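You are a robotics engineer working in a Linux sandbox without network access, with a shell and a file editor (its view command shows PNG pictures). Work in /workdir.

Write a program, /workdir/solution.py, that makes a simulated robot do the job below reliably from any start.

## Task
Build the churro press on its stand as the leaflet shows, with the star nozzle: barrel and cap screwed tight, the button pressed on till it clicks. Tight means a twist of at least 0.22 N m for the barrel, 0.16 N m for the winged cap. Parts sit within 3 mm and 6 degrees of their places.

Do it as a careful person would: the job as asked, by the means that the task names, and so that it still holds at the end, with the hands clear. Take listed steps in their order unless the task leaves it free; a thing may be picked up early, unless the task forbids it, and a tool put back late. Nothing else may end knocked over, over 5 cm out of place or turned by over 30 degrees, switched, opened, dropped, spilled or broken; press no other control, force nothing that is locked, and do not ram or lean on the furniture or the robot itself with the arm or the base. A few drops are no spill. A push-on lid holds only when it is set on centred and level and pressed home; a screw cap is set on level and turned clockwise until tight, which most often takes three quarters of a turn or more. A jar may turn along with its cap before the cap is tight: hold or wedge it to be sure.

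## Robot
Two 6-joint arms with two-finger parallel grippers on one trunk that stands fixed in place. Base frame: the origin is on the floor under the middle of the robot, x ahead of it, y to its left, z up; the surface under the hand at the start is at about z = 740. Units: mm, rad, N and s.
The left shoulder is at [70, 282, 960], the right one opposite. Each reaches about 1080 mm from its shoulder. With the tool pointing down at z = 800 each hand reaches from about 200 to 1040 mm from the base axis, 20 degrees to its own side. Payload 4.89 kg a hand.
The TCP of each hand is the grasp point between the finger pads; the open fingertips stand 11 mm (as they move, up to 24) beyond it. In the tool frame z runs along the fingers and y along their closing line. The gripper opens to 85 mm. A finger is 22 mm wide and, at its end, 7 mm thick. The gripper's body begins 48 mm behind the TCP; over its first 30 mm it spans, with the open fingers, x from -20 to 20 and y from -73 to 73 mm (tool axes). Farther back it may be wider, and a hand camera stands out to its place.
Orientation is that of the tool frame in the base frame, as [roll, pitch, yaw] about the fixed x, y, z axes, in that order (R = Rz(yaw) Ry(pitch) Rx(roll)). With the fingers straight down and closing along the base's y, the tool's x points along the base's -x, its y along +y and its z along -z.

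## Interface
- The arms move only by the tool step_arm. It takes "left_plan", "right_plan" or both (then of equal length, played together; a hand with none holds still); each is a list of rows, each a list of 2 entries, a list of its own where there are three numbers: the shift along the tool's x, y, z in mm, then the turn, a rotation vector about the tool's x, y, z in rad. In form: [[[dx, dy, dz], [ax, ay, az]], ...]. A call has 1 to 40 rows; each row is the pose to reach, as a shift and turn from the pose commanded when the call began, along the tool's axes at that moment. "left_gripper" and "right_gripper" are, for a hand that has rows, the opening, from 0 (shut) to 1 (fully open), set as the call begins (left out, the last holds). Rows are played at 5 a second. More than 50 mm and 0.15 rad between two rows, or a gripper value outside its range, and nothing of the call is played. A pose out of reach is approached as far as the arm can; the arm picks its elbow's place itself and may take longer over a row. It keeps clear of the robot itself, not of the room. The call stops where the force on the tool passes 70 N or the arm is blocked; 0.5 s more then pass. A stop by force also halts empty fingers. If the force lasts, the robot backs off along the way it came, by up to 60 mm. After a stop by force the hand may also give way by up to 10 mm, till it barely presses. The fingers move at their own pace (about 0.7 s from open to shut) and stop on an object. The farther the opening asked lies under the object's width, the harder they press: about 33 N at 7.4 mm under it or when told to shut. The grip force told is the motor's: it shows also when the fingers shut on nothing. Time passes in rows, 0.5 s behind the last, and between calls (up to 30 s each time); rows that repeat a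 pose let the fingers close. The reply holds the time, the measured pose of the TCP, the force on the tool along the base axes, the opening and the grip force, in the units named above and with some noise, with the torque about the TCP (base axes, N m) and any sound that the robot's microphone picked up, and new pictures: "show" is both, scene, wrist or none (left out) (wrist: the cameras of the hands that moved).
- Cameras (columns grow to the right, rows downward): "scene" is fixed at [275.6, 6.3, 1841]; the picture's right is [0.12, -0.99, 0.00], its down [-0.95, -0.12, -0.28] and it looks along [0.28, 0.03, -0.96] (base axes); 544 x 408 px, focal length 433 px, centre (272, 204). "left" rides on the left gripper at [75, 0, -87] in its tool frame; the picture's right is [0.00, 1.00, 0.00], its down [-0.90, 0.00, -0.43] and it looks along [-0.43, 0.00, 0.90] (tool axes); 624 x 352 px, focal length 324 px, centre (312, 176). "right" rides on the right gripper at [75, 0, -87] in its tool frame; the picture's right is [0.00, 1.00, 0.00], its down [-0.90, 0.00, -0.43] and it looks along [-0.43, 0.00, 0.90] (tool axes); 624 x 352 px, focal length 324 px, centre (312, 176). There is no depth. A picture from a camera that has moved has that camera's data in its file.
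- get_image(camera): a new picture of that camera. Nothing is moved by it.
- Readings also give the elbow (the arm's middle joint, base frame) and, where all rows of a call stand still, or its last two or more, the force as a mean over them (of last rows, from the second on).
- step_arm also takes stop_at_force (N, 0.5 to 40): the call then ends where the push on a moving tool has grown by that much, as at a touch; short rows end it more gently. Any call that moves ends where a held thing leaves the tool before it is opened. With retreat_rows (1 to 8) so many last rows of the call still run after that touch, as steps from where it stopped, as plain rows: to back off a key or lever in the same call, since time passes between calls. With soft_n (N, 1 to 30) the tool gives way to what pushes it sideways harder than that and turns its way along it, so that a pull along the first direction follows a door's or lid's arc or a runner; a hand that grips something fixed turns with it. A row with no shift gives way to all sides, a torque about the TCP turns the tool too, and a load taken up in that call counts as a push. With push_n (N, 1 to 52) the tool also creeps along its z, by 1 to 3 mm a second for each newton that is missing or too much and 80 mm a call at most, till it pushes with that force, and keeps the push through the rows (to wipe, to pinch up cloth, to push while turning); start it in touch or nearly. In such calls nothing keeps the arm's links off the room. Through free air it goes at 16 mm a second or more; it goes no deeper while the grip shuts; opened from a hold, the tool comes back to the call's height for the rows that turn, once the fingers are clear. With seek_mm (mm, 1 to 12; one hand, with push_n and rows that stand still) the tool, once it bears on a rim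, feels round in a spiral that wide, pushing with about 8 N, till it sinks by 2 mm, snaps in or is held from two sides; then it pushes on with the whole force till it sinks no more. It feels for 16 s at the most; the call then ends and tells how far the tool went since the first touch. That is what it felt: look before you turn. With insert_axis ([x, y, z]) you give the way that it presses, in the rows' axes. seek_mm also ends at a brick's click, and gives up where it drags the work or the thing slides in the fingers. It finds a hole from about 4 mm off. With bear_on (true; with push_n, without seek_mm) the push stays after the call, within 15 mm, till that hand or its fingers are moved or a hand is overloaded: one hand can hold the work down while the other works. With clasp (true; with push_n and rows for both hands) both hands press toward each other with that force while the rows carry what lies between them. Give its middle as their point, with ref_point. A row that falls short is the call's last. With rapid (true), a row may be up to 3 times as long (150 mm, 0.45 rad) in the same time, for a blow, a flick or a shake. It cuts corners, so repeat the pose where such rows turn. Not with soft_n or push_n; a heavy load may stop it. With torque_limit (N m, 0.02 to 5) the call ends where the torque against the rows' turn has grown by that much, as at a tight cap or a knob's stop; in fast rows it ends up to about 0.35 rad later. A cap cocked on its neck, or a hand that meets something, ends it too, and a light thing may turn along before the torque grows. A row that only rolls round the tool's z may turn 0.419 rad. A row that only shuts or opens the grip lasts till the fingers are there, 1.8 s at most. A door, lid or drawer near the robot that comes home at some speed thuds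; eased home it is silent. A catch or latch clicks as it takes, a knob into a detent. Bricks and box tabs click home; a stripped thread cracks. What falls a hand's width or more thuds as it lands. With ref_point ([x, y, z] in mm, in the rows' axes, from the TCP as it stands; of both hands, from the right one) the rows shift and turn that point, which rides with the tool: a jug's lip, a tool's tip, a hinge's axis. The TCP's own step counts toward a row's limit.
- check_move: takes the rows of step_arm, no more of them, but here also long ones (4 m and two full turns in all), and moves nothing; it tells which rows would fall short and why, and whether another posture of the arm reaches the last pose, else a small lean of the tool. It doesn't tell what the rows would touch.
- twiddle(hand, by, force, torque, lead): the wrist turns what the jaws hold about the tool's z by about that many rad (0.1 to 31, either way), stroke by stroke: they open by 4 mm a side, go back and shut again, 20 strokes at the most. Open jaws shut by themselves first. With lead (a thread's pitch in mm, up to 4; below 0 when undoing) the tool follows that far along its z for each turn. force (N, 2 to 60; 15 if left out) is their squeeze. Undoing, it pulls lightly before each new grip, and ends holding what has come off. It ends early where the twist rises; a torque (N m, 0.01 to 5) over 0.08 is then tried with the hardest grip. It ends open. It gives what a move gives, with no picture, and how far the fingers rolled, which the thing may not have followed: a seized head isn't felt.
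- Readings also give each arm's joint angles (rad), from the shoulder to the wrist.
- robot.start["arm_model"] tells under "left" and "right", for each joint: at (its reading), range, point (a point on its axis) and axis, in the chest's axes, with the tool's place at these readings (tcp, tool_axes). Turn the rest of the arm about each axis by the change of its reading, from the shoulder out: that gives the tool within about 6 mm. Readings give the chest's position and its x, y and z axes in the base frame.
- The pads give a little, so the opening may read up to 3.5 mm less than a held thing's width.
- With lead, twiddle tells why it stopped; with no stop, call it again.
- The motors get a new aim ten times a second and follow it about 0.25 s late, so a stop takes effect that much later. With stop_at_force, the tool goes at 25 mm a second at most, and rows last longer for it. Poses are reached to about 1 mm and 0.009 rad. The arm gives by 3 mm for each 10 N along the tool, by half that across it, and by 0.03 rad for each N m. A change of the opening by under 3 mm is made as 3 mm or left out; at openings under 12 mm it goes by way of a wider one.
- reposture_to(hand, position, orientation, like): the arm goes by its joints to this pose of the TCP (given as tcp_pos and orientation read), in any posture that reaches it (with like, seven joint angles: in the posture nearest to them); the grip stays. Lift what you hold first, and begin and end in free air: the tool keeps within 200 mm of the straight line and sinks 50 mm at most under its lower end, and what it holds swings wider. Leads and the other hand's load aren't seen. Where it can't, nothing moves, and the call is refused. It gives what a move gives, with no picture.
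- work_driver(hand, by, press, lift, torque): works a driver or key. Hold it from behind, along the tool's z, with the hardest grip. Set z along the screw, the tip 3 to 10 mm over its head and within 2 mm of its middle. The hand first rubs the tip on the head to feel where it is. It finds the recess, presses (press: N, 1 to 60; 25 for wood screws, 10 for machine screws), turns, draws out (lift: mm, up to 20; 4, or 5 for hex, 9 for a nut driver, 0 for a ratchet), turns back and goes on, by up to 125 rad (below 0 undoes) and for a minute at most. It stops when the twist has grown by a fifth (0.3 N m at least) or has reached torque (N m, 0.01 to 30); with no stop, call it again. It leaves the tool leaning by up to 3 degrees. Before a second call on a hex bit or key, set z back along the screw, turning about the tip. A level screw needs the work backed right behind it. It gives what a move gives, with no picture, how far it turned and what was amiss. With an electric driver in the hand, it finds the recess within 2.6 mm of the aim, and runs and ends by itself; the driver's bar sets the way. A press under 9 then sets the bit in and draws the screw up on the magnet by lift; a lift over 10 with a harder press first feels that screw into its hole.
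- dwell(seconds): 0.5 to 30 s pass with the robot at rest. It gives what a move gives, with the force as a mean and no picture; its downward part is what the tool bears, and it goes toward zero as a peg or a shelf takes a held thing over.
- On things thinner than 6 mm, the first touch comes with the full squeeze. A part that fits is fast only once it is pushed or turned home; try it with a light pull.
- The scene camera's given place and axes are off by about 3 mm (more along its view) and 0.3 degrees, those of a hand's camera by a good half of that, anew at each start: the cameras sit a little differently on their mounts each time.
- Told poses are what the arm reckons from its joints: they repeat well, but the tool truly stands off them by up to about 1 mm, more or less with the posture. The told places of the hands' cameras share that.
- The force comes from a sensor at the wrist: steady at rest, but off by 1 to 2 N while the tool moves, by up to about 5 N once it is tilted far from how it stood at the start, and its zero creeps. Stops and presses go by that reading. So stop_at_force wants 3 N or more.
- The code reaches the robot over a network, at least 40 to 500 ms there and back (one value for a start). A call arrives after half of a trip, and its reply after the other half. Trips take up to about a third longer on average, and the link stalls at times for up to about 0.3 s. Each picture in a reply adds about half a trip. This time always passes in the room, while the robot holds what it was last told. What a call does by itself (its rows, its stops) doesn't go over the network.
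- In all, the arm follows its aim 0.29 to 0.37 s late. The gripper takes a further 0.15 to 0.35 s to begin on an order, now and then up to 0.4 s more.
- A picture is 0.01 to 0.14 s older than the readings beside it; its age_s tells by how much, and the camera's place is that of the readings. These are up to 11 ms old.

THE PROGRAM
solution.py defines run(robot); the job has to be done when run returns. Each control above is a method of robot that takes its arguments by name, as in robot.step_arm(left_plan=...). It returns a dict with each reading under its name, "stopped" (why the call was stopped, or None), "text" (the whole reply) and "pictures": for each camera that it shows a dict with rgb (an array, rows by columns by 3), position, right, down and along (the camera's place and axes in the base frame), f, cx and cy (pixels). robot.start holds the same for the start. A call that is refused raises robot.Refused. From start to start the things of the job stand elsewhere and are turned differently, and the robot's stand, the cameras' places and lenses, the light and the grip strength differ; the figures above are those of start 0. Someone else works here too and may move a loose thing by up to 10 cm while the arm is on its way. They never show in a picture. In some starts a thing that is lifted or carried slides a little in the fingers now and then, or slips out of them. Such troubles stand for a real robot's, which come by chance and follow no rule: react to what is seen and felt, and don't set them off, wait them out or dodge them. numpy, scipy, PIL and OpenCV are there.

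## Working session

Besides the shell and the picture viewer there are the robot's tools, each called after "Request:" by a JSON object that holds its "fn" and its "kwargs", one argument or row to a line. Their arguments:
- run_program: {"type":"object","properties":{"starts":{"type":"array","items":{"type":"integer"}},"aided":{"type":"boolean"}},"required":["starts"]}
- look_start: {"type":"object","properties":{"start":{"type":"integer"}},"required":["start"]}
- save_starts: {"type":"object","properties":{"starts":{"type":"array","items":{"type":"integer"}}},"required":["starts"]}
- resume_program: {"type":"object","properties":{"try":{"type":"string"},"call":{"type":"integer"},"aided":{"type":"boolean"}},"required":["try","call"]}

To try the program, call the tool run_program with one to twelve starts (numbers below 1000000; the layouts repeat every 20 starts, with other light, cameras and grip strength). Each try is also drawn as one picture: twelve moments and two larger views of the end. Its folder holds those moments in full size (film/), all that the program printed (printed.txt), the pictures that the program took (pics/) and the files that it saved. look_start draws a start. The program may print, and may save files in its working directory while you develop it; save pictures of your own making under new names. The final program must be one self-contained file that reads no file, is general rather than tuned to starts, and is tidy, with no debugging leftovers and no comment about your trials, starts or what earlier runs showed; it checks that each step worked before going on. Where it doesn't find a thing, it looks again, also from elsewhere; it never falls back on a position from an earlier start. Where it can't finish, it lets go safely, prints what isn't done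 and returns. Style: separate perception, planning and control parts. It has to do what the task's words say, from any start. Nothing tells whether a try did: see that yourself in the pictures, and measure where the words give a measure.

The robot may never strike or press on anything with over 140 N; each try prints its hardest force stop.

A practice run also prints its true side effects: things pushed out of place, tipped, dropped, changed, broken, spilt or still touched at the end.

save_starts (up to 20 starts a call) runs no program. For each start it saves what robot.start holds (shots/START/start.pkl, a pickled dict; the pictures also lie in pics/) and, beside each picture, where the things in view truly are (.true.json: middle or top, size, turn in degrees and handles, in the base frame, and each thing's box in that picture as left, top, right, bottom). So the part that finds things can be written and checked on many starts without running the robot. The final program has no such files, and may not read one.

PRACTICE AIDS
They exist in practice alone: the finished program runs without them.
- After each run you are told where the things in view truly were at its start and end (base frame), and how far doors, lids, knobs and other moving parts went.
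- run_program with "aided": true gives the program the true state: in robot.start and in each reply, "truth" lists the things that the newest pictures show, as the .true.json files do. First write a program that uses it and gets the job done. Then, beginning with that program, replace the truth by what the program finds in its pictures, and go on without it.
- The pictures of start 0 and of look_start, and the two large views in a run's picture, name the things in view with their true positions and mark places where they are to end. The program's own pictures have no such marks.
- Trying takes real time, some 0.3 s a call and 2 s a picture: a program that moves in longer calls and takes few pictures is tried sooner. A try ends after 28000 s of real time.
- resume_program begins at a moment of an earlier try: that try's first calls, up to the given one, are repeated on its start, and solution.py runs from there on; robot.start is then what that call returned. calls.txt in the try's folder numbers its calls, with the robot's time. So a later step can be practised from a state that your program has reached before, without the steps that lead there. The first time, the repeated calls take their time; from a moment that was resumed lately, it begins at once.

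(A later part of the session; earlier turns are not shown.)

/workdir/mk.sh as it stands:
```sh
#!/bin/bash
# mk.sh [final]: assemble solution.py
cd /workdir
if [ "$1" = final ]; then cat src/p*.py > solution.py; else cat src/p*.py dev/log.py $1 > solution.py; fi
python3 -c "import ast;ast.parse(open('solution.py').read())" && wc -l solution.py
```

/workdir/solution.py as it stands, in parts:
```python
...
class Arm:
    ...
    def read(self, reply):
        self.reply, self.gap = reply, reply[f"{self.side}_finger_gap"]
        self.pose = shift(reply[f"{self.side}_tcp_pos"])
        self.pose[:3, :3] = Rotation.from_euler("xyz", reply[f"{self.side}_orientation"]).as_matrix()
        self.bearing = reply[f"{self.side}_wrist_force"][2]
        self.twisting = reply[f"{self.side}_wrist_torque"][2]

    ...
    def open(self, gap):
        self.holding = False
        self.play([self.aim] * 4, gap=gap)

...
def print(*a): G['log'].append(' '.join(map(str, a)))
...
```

Request:
{"fn": "run_program", "kwargs": {
  "starts": [161,162,163,164,165,166,167,168,169,170,171,172],
  "aided": true
}}

```text
start 161: the program ran to its end; ended at 678 s after 342 calls; force stops 0; side effects: none; picture: runs/060_start161/film.png
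truly, at the start (base frame, mm): churro press stand middle [507.0, 128.0, 753.0], turned 154.0 degrees; nozzle ring middle [693.0, -64.0, 754.0], turned 78.0 degrees; star nozzle middle [669.0, 109.0, 745.0], turned -66.0 degrees; white seal middle [602.0, 294.0, 754.0], turned -55.0 degrees; plunger middle [463.0, -238.0, 837.0], turned 65.0 degrees; wooden handle middle [533.0, -401.0, 748.0], turned -175.0 degrees; barrel middle [585.0, -213.0, 764.0], turned -64.0 degrees; winged cap middle [446.0, -43.0, 749.0], turned 101.0 degrees; black button middle [607.0, -7.0, 748.0], turned -83.0 degrees; round nozzle middle [670.0, 210.0, 745.0], turned -90.0 degrees; seal rest middle [602.0, 294.0, 746.0], turned -55.0 degrees; square nozzle middle [750.0, 255.0, 745.0], turned -90.0 degrees
truly, at the end (base frame, mm): churro press stand middle [507.0, 128.0, 753.0], turned 154.0 degrees; nozzle ring middle [507.0, 128.0, 770.0], turned 92.0 degrees; star nozzle middle [508.0, 128.0, 765.0], turned -75.0 degrees; white seal middle [507.0, 129.0, 772.0], turned -91.0 degrees; wooden handle middle [507.0, 128.0, 951.0], turned 155.0 degrees; barrel middle [507.0, 128.0, 840.0], turned -8.0 degrees; winged cap middle [507.0, 128.0, 902.0], turned 155.0 degrees; black button middle [507.0, 128.0, 967.0], turned -59.0 degrees
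[342 p60 t678] END built 9 cpu 39

start 162: the program ran to its end; ended at 720 s after 357 calls; force stops 0; side effects: none; picture: runs/060_start162/film.png
truly, at the start (base frame, mm): churro press stand middle [491.0, 169.0, 753.0], turned -101.0 degrees; nozzle ring middle [727.0, 77.0, 754.0], turned 65.0 degrees; star nozzle middle [662.0, 215.0, 745.0], turned -18.0 degrees; white seal middle [588.0, 453.0, 754.0], turned -119.0 degrees; plunger middle [752.0, -66.0, 837.0], turned 3.0 degrees; wooden handle middle [584.0, -237.0, 748.0], turned -32.0 degrees; barrel middle [450.0, -74.0, 764.0], turned 121.0 degrees; winged cap middle [647.0, -50.0, 749.0], turned -49.0 degrees; black button middle [475.0, -222.0, 748.0], turned 176.0 degrees; round nozzle middle [670.0, 310.0, 745.0], turned -90.0 degrees; square nozzle middle [750.0, 355.0, 745.0], turned -90.0 degrees; seal rest middle [588.0, 453.0, 746.0], turned -119.0 degrees; leaflet middle [950.0, 331.0, 873.0], turned -88.0 degrees
truly, at the end (base frame, mm): churro press stand middle [491.0, 169.0, 753.0], turned -101.0 degrees; nozzle ring middle [491.0, 169.0, 770.0], turned 77.0 degrees; star nozzle middle [492.0, 170.0, 765.0], turned -31.0 degrees; white seal middle [490.0, 170.0, 772.0], turned -155.0 degrees; plunger middle [491.0, 169.0, 872.0], turned 21.0 degrees; wooden handle middle [491.0, 169.0, 951.0], turned 79.0 degrees; barrel middle [491.0, 169.0, 840.0], turned 80.0 degrees; winged cap middle [491.0, 169.0, 902.0], turned 78.0 degrees; black button middle [491.0, 169.0, 967.0], turned -147.0 degrees; seal rest middle [588.0, 453.0, 746.0], turned -119.0 degrees
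wooden handle: the press isn't where it was
[357 p62 t720] END built 9 cpu 41

start 163: the program ran to its end; ended at 757 s after 359 calls; force stops 0; side effects: none; picture: runs/060_start163/film.png
truly, at the start (base frame, mm): churro press stand middle [700.0, 70.0, 753.0], turned -90.0 degrees; nozzle ring middle [804.0, 205.0, 754.0], turned -152.0 degrees; star nozzle middle [506.0, 114.0, 745.0], turned -64.0 degrees; white seal middle [518.0, 349.0, 754.0], turned -130.0 degrees; plunger middle [637.0, -200.0, 837.0], turned 65.0 degrees; wooden handle middle [854.0, -17.0, 748.0], turned 86.0 degrees; barrel middle [556.0, -45.0, 764.0], turned 67.0 degrees; winged cap middle [674.0, -91.0, 749.0], turned 87.0 degrees; black button middle [592.0, -340.0, 748.0], turned 134.0 degrees; seal rest middle [518.0, 349.0, 746.0], turned -130.0 degrees; round nozzle middle [720.0, 260.0, 745.0], turned -90.0 degrees; square nozzle middle [800.0, 305.0, 745.0], turned -90.0 degrees
truly, at the end (base frame, mm): churro press stand middle [700.0, 70.0, 753.0], turned -90.0 degrees; nozzle ring middle [700.0, 70.0, 770.0], turned -152.0 degrees; star nozzle middle [699.0, 70.0, 765.0], turned -65.0 degrees; white seal middle [700.0, 71.0, 772.0], turned -170.0 degrees; wooden handle middle [701.0, 70.0, 951.0], turned 90.0 degrees; barrel middle [700.0, 70.0, 840.0], turned 28.0 degrees; winged cap middle [700.0, 70.0, 902.0], turned 91.0 degrees; black button middle [700.0, 70.0, 967.0], turned 165.0 degrees; seal rest middle [518.0, 349.0, 746.0], turned -130.0 degrees
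[359 p60 t757] END built 9 cpu 42

start 164: the program ran to its end; ended at 815 s after 349 calls; force stops 0; side effects: none; picture: runs/060_start164/film.png
truly, at the start (base frame, mm): churro press stand middle [834.0, 42.0, 753.0], turned -22.0 degrees; nozzle ring middle [543.0, 258.0, 754.0], turned -80.0 degrees; star nozzle middle [650.0, 232.0, 745.0], turned -80.0 degrees; white seal middle [680.0, 423.0, 754.0], turned -122.0 degrees; plunger middle [648.0, 129.0, 837.0], turned -106.0 degrees; wooden handle middle [726.0, -193.0, 748.0], turned -103.0 degrees; barrel middle [569.0, -195.0, 764.0], turned 105.0 degrees; winged cap middle [547.0, 25.0, 749.0], turned -21.0 degrees; black button middle [490.0, 164.0, 748.0], turned 112.0 degrees; seal rest middle [680.0, 423.0, 746.0], turned -122.0 degrees; square nozzle middle [750.0, 355.0, 745.0], turned -90.0 degrees; round nozzle middle [670.0, 310.0, 745.0], turned -90.0 degrees; leaflet middle [930.0, 418.0, 873.0], turned -82.0 degrees
truly, at the end (base frame, mm): churro press stand middle [814.0, 62.0, 753.0], turned -22.0 degrees; nozzle ring middle [814.0, 62.0, 770.0], turned -84.0 degrees; plunger middle [814.0, 62.0, 872.0], turned -110.0 degrees; wooden handle middle [815.0, 61.0, 951.0], turned -22.0 degrees; barrel middle [814.0, 62.0, 840.0], turned 68.0 degrees; winged cap middle [814.0, 62.0, 902.0], turned -22.0 degrees; black button middle [814.0, 62.0, 967.0], turned 112.0 degrees
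[349 p64 t814] END built 9 cpu 41

start 165: the program ran to its end; ended at 714 s after 336 calls; force stops 0; side effects: none; picture: runs/060_start165/film.png
truly, at the start (base frame, mm): churro press stand middle [650.0, 18.0, 753.0], turned -89.0 degrees; nozzle ring middle [581.0, 162.0, 754.0], turned 77.0 degrees; star nozzle middle [416.0, 122.0, 745.0], turned 123.0 degrees; white seal middle [617.0, 265.0, 754.0], turned -76.0 degrees; plunger middle [601.0, -144.0, 837.0], turned 142.0 degrees; wooden handle middle [436.0, -187.0, 748.0], turned -7.0 degrees; barrel middle [497.0, -79.0, 764.0], turned 124.0 degrees; winged cap middle [807.0, -73.0, 749.0], turned 47.0 degrees; black button middle [543.0, -250.0, 748.0], turned 47.0 degrees; seal rest middle [617.0, 265.0, 746.0], turned -76.0 degrees; round nozzle middle [720.0, 210.0, 745.0], turned -90.0 degrees; square nozzle middle [800.0, 255.0, 745.0], turned -90.0 degrees
truly, at the end (base frame, mm): churro press stand middle [650.0, 18.0, 753.0], turned -89.0 degrees; nozzle ring middle [650.0, 18.0, 770.0], turned 89.0 degrees; star nozzle middle [650.0, 18.0, 765.0], turned 118.0 degrees; white seal middle [649.0, 19.0, 772.0], turned -103.0 degrees; plunger middle [650.0, 19.0, 872.0], turned 147.0 degrees; wooden handle middle [650.0, 19.0, 951.0], turned 91.0 degrees; barrel middle [650.0, 18.0, 840.0], turned 63.0 degrees; winged cap middle [650.0, 18.0, 902.0], turned 93.0 degrees; black button middle [650.0, 19.0, 967.0], turned 72.0 degrees
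[336 p60 t714] END built 9 cpu 39

start 166: the program ran to its end; ended at 844 s after 348 calls; force stops 0; side effects: none; picture: runs/060_start166/film.png
truly, at the start (base frame, mm): churro press stand middle [725.0, 102.0, 753.0], turned -99.0 degrees; nozzle ring middle [590.0, 258.0, 754.0], turned -143.0 degrees; star nozzle middle [523.0, 379.0, 745.0], turned -95.0 degrees; white seal middle [627.0, 392.0, 754.0], turned -122.0 degrees; plunger middle [641.0, -25.0, 837.0], turned 132.0 degrees; wooden handle middle [878.0, -70.0, 748.0], turned 2.0 degrees; barrel middle [758.0, -267.0, 764.0], turned -22.0 degrees; winged cap middle [897.0, 48.0, 749.0], turned 9.0 degrees; black button middle [577.0, -6.0, 748.0], turned 115.0 degrees; seal rest middle [627.0, 392.0, 746.0], turned -122.0 degrees; round nozzle middle [720.0, 310.0, 745.0], turned -90.0 degrees
truly, at the end (base frame, mm): churro press stand middle [725.0, 102.0, 753.0], turned -99.0 degrees; nozzle ring middle [725.0, 102.0, 770.0], turned -161.0 degrees; plunger middle [725.0, 102.0, 872.0], turned 137.0 degrees; wooden handle middle [726.0, 102.0, 951.0], turned 81.0 degrees; barrel middle [725.0, 102.0, 840.0], turned -9.0 degrees; winged cap middle [725.0, 102.0, 902.0], turned 82.0 degrees; black button middle [725.0, 102.0, 967.0], turned 114.0 degrees
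[348 p64 t844] END built 9 cpu 41

start 167: the program ran to its end; ended at 830 s after 369 calls; force stops 0; side effects: none; picture: runs/060_start167/film.png
truly, at the start (base frame, mm): churro press stand middle [698.0, 120.0, 753.0], turned 176.0 degrees; nozzle ring middle [368.0, 263.0, 754.0], turned 96.0 degrees; star nozzle middle [575.0, 238.0, 745.0], turned -73.0 degrees; white seal middle [546.0, 368.0, 754.0], turned -121.0 degrees; plunger middle [567.0, -26.0, 837.0], turned 73.0 degrees; wooden handle middle [516.0, 84.0, 748.0], turned -49.0 degrees; barrel middle [416.0, -242.0, 764.0], turned -153.0 degrees; winged cap middle [736.0, -99.0, 749.0], turned 139.0 degrees; black button middle [484.0, -71.0, 748.0], turned 101.0 degrees; seal rest middle [546.0, 368.0, 746.0], turned -121.0 degrees; round nozzle middle [670.0, 310.0, 745.0], turned -90.0 degrees; square nozzle middle [750.0, 355.0, 745.0], turned -90.0 degrees
truly, at the end (base frame, mm): churro press stand middle [698.0, 120.0, 753.0], turned 176.0 degrees; nozzle ring middle [698.0, 120.0, 770.0], turned 54.0 degrees; plunger middle [698.0, 120.0, 872.0], turned 89.0 degrees; wooden handle middle [698.0, 119.0, 951.0], turned -4.0 degrees; barrel middle [698.0, 120.0, 840.0], turned 123.0 degrees; winged cap middle [698.0, 120.0, 902.0], turned 176.0 degrees; black button middle [698.0, 120.0, 967.0], turned 86.0 degrees; seal rest middle [546.0, 369.0, 746.0], turned -120.0 degrees
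[369 p65 t830] END built 9 cpu 45

start 168: the program ran to its end; ended at 760 s after 377 calls; force stops 0; side effects: none; picture: runs/060_start168/film.png
truly, at the start (base frame, mm): churro press stand middle [613.0, 5.0, 753.0], turned 149.0 degrees; nozzle ring middle [790.0, 38.0, 754.0], turned 170.0 degrees; star nozzle middle [610.0, 161.0, 745.0], turned -142.0 degrees; white seal middle [697.0, 320.0, 754.0], turned -112.0 degrees; plunger middle [777.0, -346.0, 837.0], turned -132.0 degrees; wooden handle middle [423.0, -90.0, 748.0], turned -43.0 degrees; barrel middle [532.0, -342.0, 764.0], turned 179.0 degrees; winged cap middle [746.0, -230.0, 749.0], turned 65.0 degrees; black button middle [660.0, -361.0, 748.0], turned 179.0 degrees; round nozzle middle [720.0, 160.0, 745.0], turned -90.0 degrees; square nozzle middle [800.0, 205.0, 745.0], turned -90.0 degrees; seal rest middle [697.0, 320.0, 746.0], turned -112.0 degrees
truly, at the end (base frame, mm): churro press stand middle [613.0, 5.0, 753.0], turned 149.0 degrees; nozzle ring middle [613.0, 5.0, 770.0], turned 148.0 degrees; star nozzle middle [613.0, 6.0, 765.0], turned -154.0 degrees; white seal middle [613.0, 6.0, 772.0], turned -155.0 degrees; wooden handle middle [613.0, 5.0, 951.0], turned -30.0 degrees; barrel middle [613.0, 5.0, 840.0], turned -165.0 degrees; winged cap middle [613.0, 5.0, 902.0], turned -30.0 degrees; black button middle [613.0, 5.0, 967.0], turned -150.0 degrees
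[377 p60 t760] END built 9 cpu 38

start 169: the program ran to its end; ended at 890 s after 395 calls; force stops 0; side effects: none; picture: runs/060_start169/film.png
truly, at the start (base frame, mm): churro press stand middle [849.0, -36.0, 753.0], turned -106.0 degrees; nozzle ring middle [570.0, 215.0, 754.0], turned -7.0 degrees; star nozzle middle [528.0, 409.0, 745.0], turned 84.0 degrees; white seal middle [625.0, 358.0, 754.0], turned -60.0 degrees; plunger middle [732.0, -251.0, 837.0], turned 50.0 degrees; wooden handle middle [442.0, -70.0, 748.0], turned 38.0 degrees; barrel middle [759.0, 118.0, 764.0], turned -155.0 degrees; winged cap middle [576.0, -380.0, 749.0], turned 71.0 degrees; black button middle [690.0, -53.0, 748.0], turned 99.0 degrees; round nozzle middle [720.0, 210.0, 745.0], turned -90.0 degrees; seal rest middle [625.0, 358.0, 746.0], turned -60.0 degrees; square nozzle middle [800.0, 255.0, 745.0], turned -90.0 degrees; leaflet middle [1018.0, 340.0, 873.0], turned -94.0 degrees
truly, at the end (base frame, mm): churro press stand middle [810.0, -55.0, 753.0], turned -106.0 degrees; nozzle ring middle [810.0, -55.0, 770.0], turned -48.0 degrees; plunger middle [810.0, -55.0, 872.0], turned 68.0 degrees; wooden handle middle [810.0, -55.0, 951.0], turned 74.0 degrees; barrel middle [810.0, -55.0, 840.0], turned -167.0 degrees; winged cap middle [810.0, -55.0, 902.0], turned 75.0 degrees; black button middle [810.0, -55.0, 967.0], turned 91.0 degrees
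[395 p72 t890] END built 9 cpu 53

start 170: the program ran to its end; ended at 700 s after 336 calls; force stops 0; side effects: none; picture: runs/060_start170/film.png
truly, at the start (base frame, mm): churro press stand middle [563.0, 27.0, 753.0], turned -19.0 degrees; nozzle ring middle [709.0, 118.0, 754.0], turned 28.0 degrees; star nozzle middle [762.0, -17.0, 745.0], turned 140.0 degrees; white seal middle [542.0, 189.0, 754.0], turned -58.0 degrees; plunger middle [843.0, -201.0, 837.0], turned -28.0 degrees; wooden handle middle [468.0, -125.0, 748.0], turned -31.0 degrees; barrel middle [671.0, -333.0, 764.0], turned -126.0 degrees; winged cap middle [673.0, -142.0, 749.0], turned 100.0 degrees; black button middle [504.0, -292.0, 748.0], turned -57.0 degrees; seal rest middle [542.0, 189.0, 746.0], turned -58.0 degrees; round nozzle middle [670.0, 210.0, 745.0], turned -90.0 degrees; square nozzle middle [750.0, 255.0, 745.0], turned -90.0 degrees
truly, at the end (base frame, mm): churro press stand middle [563.0, 27.0, 753.0], turned -20.0 degrees; nozzle ring middle [563.0, 27.0, 770.0], turned 39.0 degrees; star nozzle middle [563.0, 26.0, 765.0], turned 141.0 degrees; white seal middle [562.0, 28.0, 772.0], turned -78.0 degrees; wooden handle middle [564.0, 26.0, 951.0], turned -20.0 degrees; barrel middle [563.0, 27.0, 840.0], turned -79.0 degrees; winged cap middle [563.0, 27.0, 902.0], turned 161.0 degrees; black button middle [563.0, 26.0, 967.0], turned -30.0 degrees
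[336 p62 t700] END built 9 cpu 41

start 171: the program ran to its end; ended at 912 s after 359 calls; force stops 0; side effects: none; picture: runs/060_start171/film.png
truly, at the start (base frame, mm): churro press stand middle [897.0, 11.0, 753.0], turned 4.0 degrees; nozzle ring middle [776.0, 462.0, 754.0], turned -134.0 degrees; star nozzle middle [664.0, 126.0, 745.0], turned -119.0 degrees; white seal middle [600.0, 300.0, 754.0], turned -116.0 degrees; plunger middle [756.0, 110.0, 837.0], turned -101.0 degrees; wooden handle middle [569.0, -283.0, 748.0], turned -90.0 degrees; barrel middle [561.0, 58.0, 764.0], turned 98.0 degrees; winged cap middle [696.0, -115.0, 749.0], turned 19.0 degrees; black button middle [835.0, -166.0, 748.0], turned 7.0 degrees; seal rest middle [600.0, 300.0, 746.0], turned -116.0 degrees; round nozzle middle [720.0, 260.0, 745.0], turned -90.0 degrees; square nozzle middle [800.0, 305.0, 745.0], turned -90.0 degrees; leaflet middle [955.0, 365.0, 873.0], turned -95.0 degrees
truly, at the end (base frame, mm): churro press stand middle [779.0, -8.0, 753.0], turned 4.0 degrees; nozzle ring middle [779.0, -8.0, 770.0], turned -178.0 degrees; plunger middle [779.0, -8.0, 872.0], turned -99.0 degrees; wooden handle middle [779.0, -8.0, 951.0], turned 4.0 degrees; barrel middle [779.0, -8.0, 840.0], turned 6.0 degrees; winged cap middle [779.0, -8.0, 902.0], turned 5.0 degrees; black button middle [779.0, -7.0, 967.0], turned 22.0 degrees
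[359 p66 t912] END built 9 cpu 44

start 172: the program ran to its end; ended at 716 s after 351 calls; force stops 0; side effects: none; picture: runs/060_start172/film.png
truly, at the start (base frame, mm): churro press stand middle [691.0, 11.0, 753.0], turned -90.0 degrees; nozzle ring middle [540.0, 174.0, 754.0], turned -83.0 degrees; star nozzle middle [463.0, 259.0, 745.0], turned 58.0 degrees; white seal middle [629.0, 316.0, 754.0], turned -62.0 degrees; plunger middle [704.0, -167.0, 837.0], turned 171.0 degrees; wooden handle middle [571.0, -114.0, 748.0], turned -73.0 degrees; barrel middle [895.0, 5.0, 764.0], turned -89.0 degrees; winged cap middle [926.0, -167.0, 749.0], turned -82.0 degrees; black button middle [534.0, -226.0, 748.0], turned -85.0 degrees; seal rest middle [629.0, 316.0, 746.0], turned -62.0 degrees; round nozzle middle [670.0, 210.0, 745.0], turned -90.0 degrees; square nozzle middle [750.0, 255.0, 745.0], turned -90.0 degrees; leaflet middle [913.0, 351.0, 873.0], turned -84.0 degrees
truly, at the end (base frame, mm): churro press stand middle [691.0, 10.0, 753.0], turned -90.0 degrees; nozzle ring middle [691.0, 10.0, 770.0], turned -91.0 degrees; star nozzle middle [691.0, 11.0, 765.0], turned 42.0 degrees; white seal middle [691.0, 11.0, 772.0], turned -92.0 degrees; plunger middle [690.0, 10.0, 872.0], turned -177.0 degrees; wooden handle middle [690.0, 10.0, 951.0], turned -90.0 degrees; barrel middle [691.0, 10.0, 840.0], turned -64.0 degrees; winged cap middle [691.0, 10.0, 902.0], turned -90.0 degrees; black button middle [690.0, 10.0, 967.0], turned -62.0 degrees
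seal: it slipped out of the fingers
[351 p64 t716] END built 9 cpu 42
```

```bash
cd /workdir && ./mk.sh final && python - <<'E'
import ast,re,collections
src=open('solution.py').read(); t=ast.parse(src)
defs=[]
for n in ast.walk(t):
    if isinstance(n,(ast.FunctionDef,ast.ClassDef)): defs.append(n.name)
for n in t.body+[b for c in t.body if isinstance(c,ast.ClassDef) for b in c.body]:
    if isinstance(n,ast.Assign):
        for x in n.targets:
            defs+= [y.id for y in ast.walk(x) if isinstance(y,ast.Name)]
    if isinstance(n,(ast.Import,ast.ImportFrom)): defs+=[(a.asname or a.name).split('.')[0] for a in n.names]
words=collections.Counter(re.findall(r'\w+',src))
print('unused:',[d for d in set(defs) if words[d]<2 and not d.startswith('__')])
# unused locals / args
for f in ast.walk(t):
    if isinstance(f,ast.FunctionDef):
        st={n.id for n in ast.walk(f) if isinstance(n,ast.Name) and isinstance(n.ctx,ast.Store)}|{a.arg for a in f.args.args}
        ld={n.id for n in ast.walk(f) if isinstance(n,ast.Name) and isinstance(n.ctx,ast.Load)}
        u=st-ld-{'_','self','cls'}
        if u: print(f.name,u)
E
grep -nEi "truth|pickle|imwrite|imread|open\(['\"]|debug|TODO|trial|earlier run|layout|practice|aided" solution.py; grep -n "print(" solution.py; sed -n 1,40p solution.py
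```

```text
1952 solution.py
unused: ['run']
outline {'spacing', 'eye'}
edges_from {'eye'}
1909:                print(f"{part.name}: {mishap}")
1949:        print("The churro press is built.")
1951:        print(f"Stopped, because {trouble}. Not done:", ", ".join(p.name for p in PRESS if p not in job.scene.built))
"""Build the churro press on its stand, in the order of the leaflet.

Units are mm, rad, N and N m. A pose is a 4 x 4 matrix. The frame of a part has its origin in
the middle of the part's underside and its z pointing up, as the part sits in the finished press.

The file has five sections: shapes, perception, planning, control and the job itself.
"""
from contextlib import suppress
from dataclasses import dataclass
from functools import lru_cache
from itertools import islice, product

import cv2
import numpy as np
from scipy import ndimage
from scipy.spatial.transform import Rotation

# ======================================================================================
# Shapes: poses, solids, and the models of the parts and of the hand
# ======================================================================================

X, Y, Z = np.eye(3)
DEG = np.pi / 180
TABLE = 740.0  # the height of the work surface


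def unit(v):
    return v / np.sqrt((v * v).sum(-1, keepdims=True) + 1e-18)


def wrap(angle, period=2 * np.pi):
    return (angle + period / 2) % period - period / 2


def turn(rotvec):
    """The pose that turns about the origin by a rotation vector."""
    pose = np.eye(4)
    pose[:3, :3] = cv2.Rodrigues(np.asarray(rotvec, float))[0]
    return pose
```

View /workdir/runs/060_start172/film.png

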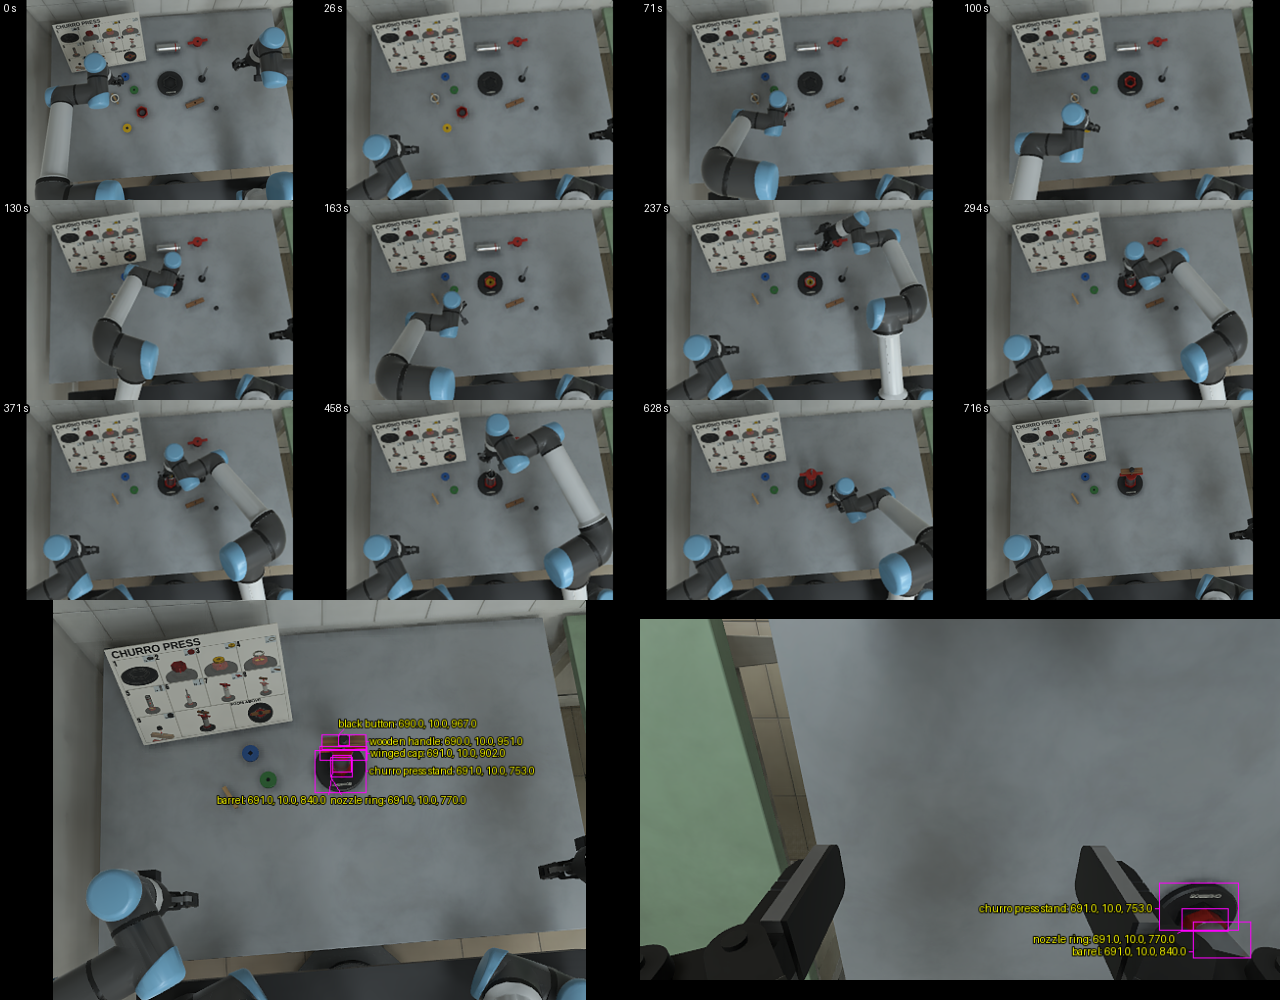

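```bash
cd /workdir && cat src/p4_control.py src/p2c_scene.py
```

```text
# ======================================================================================
# Control: one arm with its gripper and camera
# ======================================================================================

class Mishap(Exception):
    """A step went otherwise than planned."""


class Arm:
    """Moves one hand through poses of the base frame, and keeps its latest readings."""
    ROWS = 20
    GIVE = 0.4  # mm by which the arm gives for each newton of a push
    SLOP = np.repeat([0.6, 0.005], 3)  # by how much a pose is reached otherwise than commanded

    def __init__(self, robot, side):
        self.robot, self.side = robot, side
        self.kinematics = Kinematics(robot.start["arm_model"][side], np.array(robot.start["chest position"]))
        self.read(robot.start)
        self.aim = self.pose
        self.pictures = [robot.start["pictures"][side]]
        self.mount = told_mount(self.pictures[0], self.pose)
        self.holding = False
        self.heard = ""

    def read(self, reply):
        self.reply, self.gap = reply, reply[f"{self.side}_finger_gap"]
        self.pose = shift(reply[f"{self.side}_tcp_pos"])
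        self.pose[:3, :3] = Rotation.from_euler("xyz", reply[f"{self.side}_orientation"]).as_matrix()
        self.bearing = reply[f"{self.side}_wrist_force"][2]
        self.twisting = reply[f"{self.side}_wrist_torque"][2]

    def play(self, poses, gap=None, **options):
        """Play poses as rows. Returns why they were cut short, or None."""
        if gap is not None:
            options[f"{self.side}_gripper"] = gap / FULL_GAP
        for first in range(0, len(poses), self.ROWS):
            batch = np.array(poses[first:first + self.ROWS])
            rows = inverse(self.aim) @ batch
            options[f"{self.side}_plan"] = [[row[:3, 3].tolist(), rotvec_of(row).tolist()] for row in rows]
            try:
                self.read(self.robot.step_arm(**options))
            except self.robot.Refused as refusal:
                raise Mishap(f"a move was refused: {refusal}") from None
            lag = np.r_[batch[-1, :3, 3] - self.pose[:3, 3], rotvec_of(batch[-1] @ inverse(self.pose))]
            self.aim = nudged(self.pose, np.clip(lag, -self.SLOP, self.SLOP), self.pose[:3, 3])
            stop = self.reply["stopped"]
            self.heard += self.reply["text"].partition("heard")[2]
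            if self.holding and ("left the tool" in (stop or "") or self.gap < 2):
                self.holding = False
                raise Mishap("it slipped out of the fingers")
            if stop:
                return stop
        return None

    def rows(self, goals, step):
        poses = [self.aim]
        for goal in goals:
            poses += self.kinematics.between(poses[-1], goal, step)
        return poses[1:]

    def move(self, *goals, step=30.0, gap=None):
        """Go straight from goal to goal through free air. If that fails, go back the way it came."""
        way = [self.aim, *self.rows(goals, step)]
        stop = self.play(way[1:], gap)
        if stop or np.linalg.norm(self.pose[:3, 3] - goals[-1][:3, 3]) > 8:
            got = np.argmin([np.abs((pose - self.pose) / [1, 1, 1, 200]).sum() for pose in way])
            self.play(self.rows(way[got::-1], step))
            raise Mishap(f"the arm didn't get where it was sent: {stop or 'it fell short'}")

    def touch(self, goal, force=4.0, step=2.0):
        """Go slowly towards a goal. Returns whether something was met on the way."""
        return self.play(self.rows([goal], step), stop_at_force=force) is not None

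    def push(self, force, seek=None):
        """Push straight down and ease off; with seek, feel round that far for an opening first."""
        options = {"seek_mm": seek, "insert_axis": (-self.aim[2, :3]).tolist()} if seek else {}
        self.play([self.aim] * 8, push_n=force, **options)
        self.play([raised(self.aim, self.GIVE * max(self.bearing, 0))] * 2)

    def screw(self, axis, angle, step, **options):
        """Turn clockwise about an upright axis. Returns how far the hand turned."""
        start, count = self.pose, int(np.ceil(abs(angle) / step))
        twist = self.kinematics.twist(start)
        turns = [np.r_[0, 0, 0, -Z * angle * (k + 1) / count] for k in range(count)]
        self.play([nudged(self.aim, one, axis) for one in turns], **options)
        return twist - self.kinematics.twist(self.pose)

    def shut(self, hold):
        """Close on something of about the width that the hold has."""
        self.play([self.aim] * 6, gap=0.0)
        if not hold.width - hold.give < self.gap < hold.width + 2.5:
            raise Mishap(f"the fingers closed to {self.gap:.0f} mm instead of {hold.width:.0f}")
        self.holding = True

    def open(self, gap):
        self.holding = False
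        self.play([self.aim] * 4, gap=gap)

    def wait(self, seconds):
        self.read(self.robot.dwell(seconds=seconds))

    def steady_twisting(self):
        """The torque about the upright, as the mean of a few readings at rest."""
        readings = []
        for _ in range(4):
            self.wait(0.5)
            readings.append(self.twisting)
        return np.mean(readings)

    def picture(self):
        self.play([self.aim], show="wrist")
        return self.reply["pictures"][self.side]

    def sight(self, tool, gap):
        return Sight(self.pictures[0], self.mount, tool, gap)

    def look(self):
        picture = self.picture()
        return View(picture, self.mount, self.pose, self.gap)

    def calibrate(self):
        """Measure the camera's true place on the open fingers. Returns whether they were made out."""
        self.pictures.append(self.picture())
        mount, match = true_mount(self.pictures, self.mount)
        if match > 0.45:
            self.mount = mount
        return match > 0.45


def like(pose, earlier, period):
    """The pose, spun by whole periods (by any angle, for period 0) to be nearest to an earlier one."""
    if pose[:3, 2] @ earlier[:3, 2] < 0.95:
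        return pose
    spin = yaw_of(inverse(pose) @ earlier)
    return pose @ turn(Z * (spin - (wrap(spin, period) if period else 0)))


class Scene:
    """Where each thing was last seen, and which parts the press has so far."""
    SEARCH_ORDER = (LEAFLET, STAND, STAR, ROUND_NOZZLE, SQUARE_NOZZLE, CAP, RING, HANDLE, BARREL, PLUNGER, BUTTON, SEAL)
    SEEN = 0.2  # the least agreement that counts as a sighting
    SURE = 0.3  # and the least for a thing that may not be in view at all

    def __init__(self):
        self.table = TABLE
        self.poses, self.built = {}, [STAND]
        self.fallen = set()  # the parts that may lie any way
        self.strayed = set()  # the things that aren't where they were last seen

    def things(self, *but):
        return [(part, pose) for part, pose in self.poses.items() if part not in but]

    def missing(self):
        return [part for part in self.SEARCH_ORDER if part not in self.poses]

    def riders(self, stand):
        """The parts that are built on the stand, were it in this pose."""
        return [(part, stand @ inverse(self.poses[STAND]) @ self.poses[part]) for part in self.built[1:]]

    def note(self, part, pose):
        """Record a pose. What is built on the stand goes along with it."""
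        if part in self.poses:
            pose = like(pose, self.poses[part], part.period)
            self.poses.update(self.riders(pose) if part is STAND else ())
        self.poses[part] = pose
        self.strayed.discard(part)

    def find(self, part, views, least=SEEN):
        """Look for a part anywhere in the views."""
        if part is STAND:
            return self.find_stand(views, least)
        if part is SEAL:
            self.find_rest(views)
        others, guesses = self.things(part), [self.grounded(part, self.poses[part])] if part in self.poses else []
        setting, favoured = (views, others, self.table), None
        if part is BARREL:
            guesses += standing_barrels(*setting)
            favoured = self.poses.get(part)  # seen end-on, it looks much the same either way round
        perched = self.perched(part, views, others) if part in self.fallen else []
        pose, score, merit = likeliest(part, candidates(part, *setting, guesses) + perched, *setting, favoured)
        if part in self.fallen:
            leaning = likeliest(part, candidates(part, *setting, guesses, propped=True), *setting)
            if leaning[2] > merit + 0.05:
                pose, score = touching(part, leaning[0], views[0], others, self.table), leaning[1]
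        if score < least:
            return False
        self.note(part, pose)
        return True

    def perched(self, part, views, others):
        """The poses in which a part is seen to lie on the press, where its colour doesn't give it away."""
        poses = []
        if part is SEAL:
            spots = [self.poses[STAND] @ turn(Z * k * 20 * DEG) @ shift([33, 0, 35]) for k in range(18)]
            poses = [settle(part, spot @ turn(Y * 55 * DEG), views, others, PROPPED, 9) for spot in spots]
        if part is BUTTON:
            spots = [self.poses[STAND] @ turn(Z * k * 20 * DEG) @ shift(X * 52) for k in range(18)]
            starts = [part.resting(spot @ rest, self.table + SEAT[RING]) for spot in spots for rest in part.rests[:2]]
            poses = [settle(part, start, views, others, scope=9) for start in starts]
        if part is PLUNGER:
            mouths = [raised(self.seat(BARREL), BARREL.height) @ turn(Z * k * 30 * DEG) for k in range(12)]
            poses = [settle(part, mouth @ shift(X * 14), views, others, scope=9) for mouth in mouths[::2]]
            starts = [mouth @ turn(Y * tilt * DEG) @ shift(-Z * 7) for mouth in mouths for tilt in (15, 35, 55)]
            poses += [settle(part, start, views, others, PROPPED, 9) for start in starts]
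        return [pose for pose in poses if joint_agreement(part, pose, views, others) > self.SURE]

    def grounded(self, part, pose):
        """The pose, set right on the table if it is nearly there."""
        on_table = part.resting(pose, self.table)
        return on_table if abs(on_table[2, 3] - pose[2, 3]) < 4 else pose

    def find_stand(self, views, least):
        """Look for the stand, much of which is hidden once parts are built on it."""
        others, known = self.things(*self.built), self.poses.get(STAND)
        setting = views, others, self.table
        pose = likeliest(STAND, candidates(STAND, *setting, [] if known is None else [known], least=0.05), *setting)[0]
        if pose is None:
            return False
        others += self.riders(pose)
        pose = settle(STAND, pose, views, others)
        if joint_agreement(STAND, pose, views, others) < least:
            return False
        self.note(STAND, pose)
        if known is None or not alike(STAND, pose, known):
            self.read_lettering(views)
        return True

    def take_stock(self, views):
        """Look for everything whose place isn't known: in all views together, then in each by itself."""
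        for group in [views] + [[view] for view in views if len(views) > 1]:
            for part in self.missing():
                self.find(part, group)

    def review(self, view, part):
        """Check a view of one part for signs that other loose things have been moved."""
        for thing, pose in self.things(part, LEAFLET, SEAL_REST, *self.built[1:]):
            others = self.things(thing)
            score, share = agreement(thing, fit(thing, pose, [view], JITTER, others, (3, 1.5)), view, others)
            if score < self.SEEN / 2.5:
                found = self.find(thing, [view], self.SURE)
                if not alike(thing, pose, self.poses[thing]) if found else share > 0.7:
                    self.strayed.add(thing)

    def find_rest(self, views):
        """Look for the wooden rest, by way of the seal that lies on it."""
        others, level = self.things(SEAL, SEAL_REST), self.table + SEAL_REST.height
        seal = likeliest(SEAL, candidates(SEAL, views, others, level), views, others, level)[0]
        if seal is not None:
            others.append((SEAL, seal))
            starts = [upright([*seal[:2, 3], self.table], yaw) for yaw in np.arange(12) * 15 * DEG]
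            poses = [settle(SEAL_REST, start, views, others) for start in starts]
            pose, score, _ = likeliest(SEAL_REST, poses, views, others, self.table)
            if score > self.SEEN / 2:
                self.poses[SEAL_REST] = pose

    def read_lettering(self, views):
        """Turn the stand's frame so that its x runs along the white lettering on it."""
        strip = np.array(list(product(np.arange(-24, 25, 2), np.arange(-60, -49, 2), [16.1])))

        def brightness(pose):
            points = place(pose, strip)
            greys = [v.at(v.light, v.project(points))[v.shows(points, self.things())] for v in views]
            return np.concatenate([*greys, [0]]).mean()

        self.poses[STAND] = max((self.poses[STAND] @ turn(Z * k * STAND.period) for k in range(6)), key=brightness)

    def axis(self, part):
        """Where a part of the press stands, within the play that it has."""
        centre = self.poses[STAND][:2, 3]
        offset = self.poses[part][:2, 3] - centre
        return centre + offset / max(1, np.linalg.norm(offset) / (1.8 if part is PLUNGER else 1.2))

    def seat(self, part, on=None):
        """Where a part belongs. Cap and handle lie along the lettering, as in the leaflet."""
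        base = self.poses[STAND]
        return upright([*self.axis(on or GOES_ON[part]), base[2, 3] + SEAT[part]], yaw_of(base))

    def build_in(self, part):
        """Count a part as built, and so as standing level on its seat."""
        pose = self.poses[part]
        self.poses[part] = upright([*place(pose, part.middle)[:2], self.seat(part)[2, 3]], yaw_of(pose))
        self.built.append(part)

    def top(self):
        """The height of the press so far."""
        return self.poses[STAND][2, 3] + max(SEAT[part] + part.height for part in self.built)

    def measure_press(self, view):
        """Measure closely where the stand is, and then what of the press shows on top."""
        for part in (STAND, *(part for part in self.built[1:] if part in GOES_ON.values() or part in KEYED)):
            others, scope = self.things(part), 10 if part is STAND else 2
            slack = (10, 10, 0.7, 0.002, 0.002, 0.2) if part is STAND else (3, 3, 0.02, 3e-4, 3e-4, 0.1)
            pose = settle(part, self.grounded(part, self.poses[part]), [view], others, slack, scope)
            if part is STAND and BARREL in self.built and alike(STAND, pose, self.poses[STAND], 3):
                pose = like(pose, self.poses[STAND], 0)  # too little of its socket shows to tell its turn
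            if agreement(part, pose, view, others)[0] > self.SEEN:
                self.note(part, pose)
            elif part is STAND:
                return False
        return True

    def measure_on_press(self, part, view, heights):
        """Look for a part that was set on the press, at about one of these heights over its seat."""
        others, seat = self.things(part), self.seat(part)
        spins = yaw_of(self.poses[part]) - yaw_of(seat) + np.array([0, 0.3, -0.3, 0.6] if part in KEYED else [0])
        freedoms = np.diag([4, 4, 0, 0, 0, 0.15 * (part.period > 0)])[[0, 1, 5]]
        starts = [vote(part, raised(seat, height) @ turn(Z * spin), [view], others, freedoms)
                  for height, spin in product(heights, spins)]
        poses = [fit(part, start, [view], (3, 3, 2, 0.03, 0.03, 0.3), others) for start in starts]
        pose, score = max(((p, agreement(part, p, view, others)[0]) for p in poses), key=lambda pair: pair[1])
        if score > self.SEEN:
            self.poses[part] = pose
        return score > self.SEEN

    def sits(self, part, pose, height, aside):
        """Whether a pose has the part upright, and at most so high over its seat and so far aside."""
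        offset = place(pose, part.middle) - place(self.seat(part), part.middle)
        return np.hypot(*offset[:2]) < aside + part.height / 100 and offset[2] < height and tilt_of(pose) < 5 * DEG


def measure_in_hand(part, in_hand, view, others):
    """The pose of a held part in the tool frame, or None if it isn't about where it was.

    What a picture tells less well, its depth and a flat part's tilt, stays as given unless it has plainly slid.
    """
    axes, pose, long = view.tool[:3, :3], view.tool @ in_hand, part.height > 100
    lever = np.cross(axes[:, 1], place(pose, part.middle) - view.tool[:3, 3] - 12 * axes[:, 2])
    level = unit(np.cross(axes[:, 1], Z))
    down = np.cross(axes[:, 1], level)
    slides = [np.r_[4 * level, 0, 0, 0], np.r_[9 * down, 0, 0, 0]]
    turns = [0.12 * np.r_[lever, axes[:, 1]]] + [np.r_[0, 0, 0, 0.2 * pose[:3, 2]]] * (part.period > 0)
    starts = [pose] + [vote(part, shift(down * sunk) @ pose, [view], others, [*slides, turning], 24)
                       for turning in turns for sunk in ((0, 14, 28) if long and tilt_of(pose) < 0.3 else (0,))]
    poses = [fit(part, start, [view], (3, 1, 3, 0.01, 0.05, 0.03), others, axes=axes) for start in starts]
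    found, score = max(((p, agreement(part, p, view, others)[0]) for p in poses), key=lambda pair: pair[1])
    if score < Scene.SEEN:
        return None
    pose, ends = like(pose, found, 0), np.outer([0, part.height], Z)
    tilting = (0.003, 0.01) if long else (1e-4, 1e-4)
    steady = fit(part, pose, [view], (0.5, 0.5, 0.01, *tilting, 0.03), others, axes=axes)
    lift = np.abs((found[2, :3] - pose[2, :3]) @ part.corners.T).max()
    moved = np.linalg.norm(place(found, ends) - place(pose, ends), axis=1).max() + lift > 1.4 + part.radius / 50
    slid = moved and score > agreement(part, steady, view, others)[0] + 0.07
    return inverse(view.tool) @ (found if slid else steady)
```

```bash
cd /workdir && grep -nE '#|"""' src/p1_shapes.py src/p2a_view.py src/p2b_find.py src/p3a_kin.py src/p3b_plan.py | cut -d: -f3- | sed 's/^ *//' | cut -c1-150
```

```text
"""Build the churro press on its stand, in the order of the leaflet.
"""
# ======================================================================================
# Shapes: poses, solids, and the models of the parts and of the hand
# ======================================================================================
TABLE = 740.0  # the height of the work surface
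"""The pose that turns about the origin by a rotation vector."""
"""The pose shifted by step[:3] and turned by step[3:] about the pivot."""
"""Points along a line that keep off its ends, with the line's direction at each."""
"""Signed distance from a drawn-out outline, given the distance from that outline."""
"""A cylinder along z or, with another top radius, a cut cone."""
"""How far along each ray it meets the side, were that endless."""
"""The two lines along which the side turns away from an eye."""
"""A convex, anticlockwise polygon drawn out along z."""
"""How far along each ray it enters and leaves the sides, were they endless."""
"""A regular prism, one flat of which faces along x."""
"""A rigid thing: solids less holes. It is looked for by the colour of its first solid.
"""
"""The pose, raised or lowered until the part's lowest point lies at the level."""
"""Signed distance of points in the part's frame from its surface."""
"""Samples of every solid and hole, without those that are buried or cut away."""
"""Points strewn over the outer surface, with the colour at each."""
"""Points and directions of all edges and outlines, hidden or not, for an eye."""
"""Whether the part lies between each point and the eye, all in the part's frame."""
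# The leaflet is a board that leans back; its origin is the dark disc of its view from above.
# Height of each part's underside over the table in the finished press.
# The part whose axis each one is centred on as it goes in.
KEYED = (RING, CAP, HANDLE)  # the parts whose turn about that axis matters
PALM = 48.0  # the gripper's body begins this far behind the TCP
"""How far the fingertips, which move on an arc, stand beyond the TCP."""
"""Convex pieces of the fingers and their links, each as 8 corners in the tool frame."""
sections = [  # half width along x, then the (y, z) corners
"""The gripper's body and the camera, in the same form as the finger pieces."""
"""The sharp, straight edges of the open fingers, which their camera always sees."""
# ======================================================================================
# Perception: pictures, and the fit of a part's model to them
# ======================================================================================
PAINTS = {  # hue, how far it may be off (both in degrees), and the least saturation
"""What a camera can see from one pose of its hand."""
"""Clear the mask where a convex body is, and a margin of pixels round it."""
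"""Where the ray through a pixel meets a level plane."""
"""An image's values at the nearest pixels, or at the nearest border."""
"""Whether each point is in the picture and hidden by neither the gripper nor a thing."""
"""How good a sight of a part this is: the steeper, and the more of each colour shows, the better."""
"""One picture, with its colours given relative to the grey table."""
"""For each colour that the models name, the pixels that could have it."""
"""Offset and contrast of the edge, if any, at each whole step along each normal."""
"""The edges of a part that one view should show."""
"""Each sample's place, the pixels that it moves by per mm, and the edges across it."""
"""As profiles, but with the offset and the weight of each sample's likeliest edge."""
"""The pose, moved by that mix of the freedoms (rows of six) which lays most edges on edges.
"""
"""The pose near the given one at which the part's edges best lie on those in the views.
"""
"""The camera's pose in the tool frame, as the robot tells it."""
"""The camera's pose in the tool frame as the open fingers show it, and how well they match."""
"""The share of the shown skin that has its proper colour, each colour counting alike."""
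"""How well one view bears out a pose, from 0 to about 0.7, and how much of the part it shows."""
if part is BUTTON:  # only its dark hole tells its underside from its top
"""The agreement over several views, each of which may be slightly off."""
"""Outlines of the patches on a plain ground or on the press that have the part's colour and size."""
if colour in (solid.colour, "black") or other is LEAFLET:  # any hollow looks black
"""The heights at which a part that shows at a pixel could rest: on the table or on a thing."""
"""Poses in which the part would look like the patch, each with a rough score."""
kept = count if part is BUTTON else 1 if count < 12 else 4  # the button's patch runs into its shadow
"""Where the barrel would stand if a red patch were the thin arc that shows of its band from above."""
"""1 for a pose that touches the table or a thing; less for one that floats or cuts into them."""
"""The pose, slid along the line of sight, as far as the view allows, until the part touches what it leans on."""
"""Whether two poses of a part are about the same."""
"""The pose, turned about its z until the part's edges match best."""
"""The fit of a part that lies about as the pose says."""
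if part is STAND:  # its outline tells nothing of how it is turned
"""Poses in which the views might show a part: resting on something level or, if `propped`, leaning any way."""
continue  # unless its hole shows, any bright edge could pass for it
"""Of some poses, the one that the views bear out best, with its agreement and its merit."""
# ======================================================================================
# Planning: reach, clearance, paths and grasps
# ======================================================================================
"""Closed-form model of one arm in its working posture: elbow up, wrist pointing outward."""
KEEP_OFF = 220.0  # from the other arm's parked hand
SIDEWAYS = 600.0  # beyond this there may be a wall, so a joint goes only where an upright hand needs it
"""The wrist's middle, the normal of the arm's plane and the wrist's outward axis."""
"""Angle of the last joint, anticlockwise from behind the tool; 0 with the camera inward."""
"""Places of the elbow and the three wrist joints, and whether each pose is in reach, with a leeway in mm."""
(np.cross(normal, Z) * (first - self.base)).sum(1) - 120,  # ahead of the shoulder
400 * (0.92 - np.abs((approach * normal).sum(1))),  # off the wrist's singular posture
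"""A pose on the straight way from start to end that keeps the last joint in its range."""
"""Poses from after start to end, no farther apart than the steps."""
"""The height of whatever stands on each square millimetre, things being widened by a margin."""
BESIDE, BELOW = 58, 80  # the room that forearm and wrist need round their middle lines
"""A convex body as level slabs, each a top height and the outline of all above its floor."""
"""Take all that is lower than a level, or barely higher, for a floor at that level."""
"""For each tool pose, how far the arm and the points that ride with the tool could sink."""
"""Points over the surface of a piece of the hand."""
"""Points over the whole hand, up to the wrist, in the tool frame."""
"""Points over the hand and its load, which is a part and that part's pose in the tool frame."""
"""A way for the pads to close on a part. Its angles are in degrees."""
width: float  # of the part between the pads
spot: tuple  # the point of the part that comes midway between them
bite: float  # how far the fingertips go beyond that spot
swing: float = 180  # how far the hand may be turned about the closing line
step: float = 15  # between the directions in which the pads may close
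phase: float = 0  # of the first of those directions, from the part's y
by_faces: bool = False  # whether they close along the part's axis instead of across it
play: float = 14  # by which the fingers are opened more than the width
lean: float = 62  # how far the hand may be off the upright
roll: float = 17  # how far the closing line may be off level
give: float = 4.5  # how far the fingers may close beyond the width
"""The tool poses, in the part's frame, that give this hold and that the open hand can advance to."""
# The hold by which each part is set into the press, and the height over its seat at which the
# hand's way down ends: on the start of a thread or of the catch, or with the fingers on the ring.
# The holds by which a part is brought nearer or turned the right way up, the best first.
# The turns from upright at which a flat part can be let go on the table to tip over upright.
"""A plan to take a part with one arm and to bring it to a pose."""
"""Chooses arms, grasps, free spots and paths from what the scene holds."""
CRUISE = 290.0  # height of an empty hand's TCP over the table
"""For each arm: its kinematics, and what gives its camera's sight at a tool pose and opening."""
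self.failed = []  # the tool poses in which it went wrong to take a part
"""A pose high over the table, the camera looking down and along the heading."""
"""A pose, at cruising height or higher, from which the camera looks down at a point."""
"""The arms that can work on a press that stands at a point."""
"""Poses from start to goal, or None. An empty hand goes far only high up; a load is kept low."""
"""The path by way of a detour, as high as the things under it and the floor demand."""
"""The length of a path, weighed by how far a load would fall and by what it might hit."""
"""The tool pose, drawn back along its axis until the open fingertips are clear above or behind the part."""
"""Whether the open hand can advance to a grasp on a part in this pose, and shut."""
"""Of some tool poses, raised where they need it, the one that shows the wanted parts best.
"""
"""A pose over a grasp, where the hand can open wide and see the part from close by."""
"""A pose near one over the press, from which the camera sees past a held part to the press."""
"""For each goal that can be had, the cheapest way to take a part from a pose to it; the cheapest first."""
"""How awkward each tool pose is for an arm; infinite where it won't do."""
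"""The added cost of taking a part with tool poses much like those that went wrong before."""
"""A transfer of a part from a pose straight into the press, or None."""
"""Spots of the table that have room and that one of the arms serves up to a height, the nearest first."""
"""Transfers of a part to free spots of the table, where it is to be tilted as the stance is."""
"""The first of the transfers that bring a part from a pose into the press, or None.
"""
"""A transfer that lifts a part out by whatever of it stands highest, or None."""
"""The transfer that is to be made next with a part, or None."""
"""Where to let a part go on the table. If it has slid too far for the plan, the hand keeps its planned lean."""
"""The transfer, changed so that it ends on a free spot of the table."""
"""A transfer of the stand, unturned, to the nearest spot where the press can be built, or None."""
"""How far a hand can turn about a part on the press, anticlockwise (1) or clockwise (-1)."""
```

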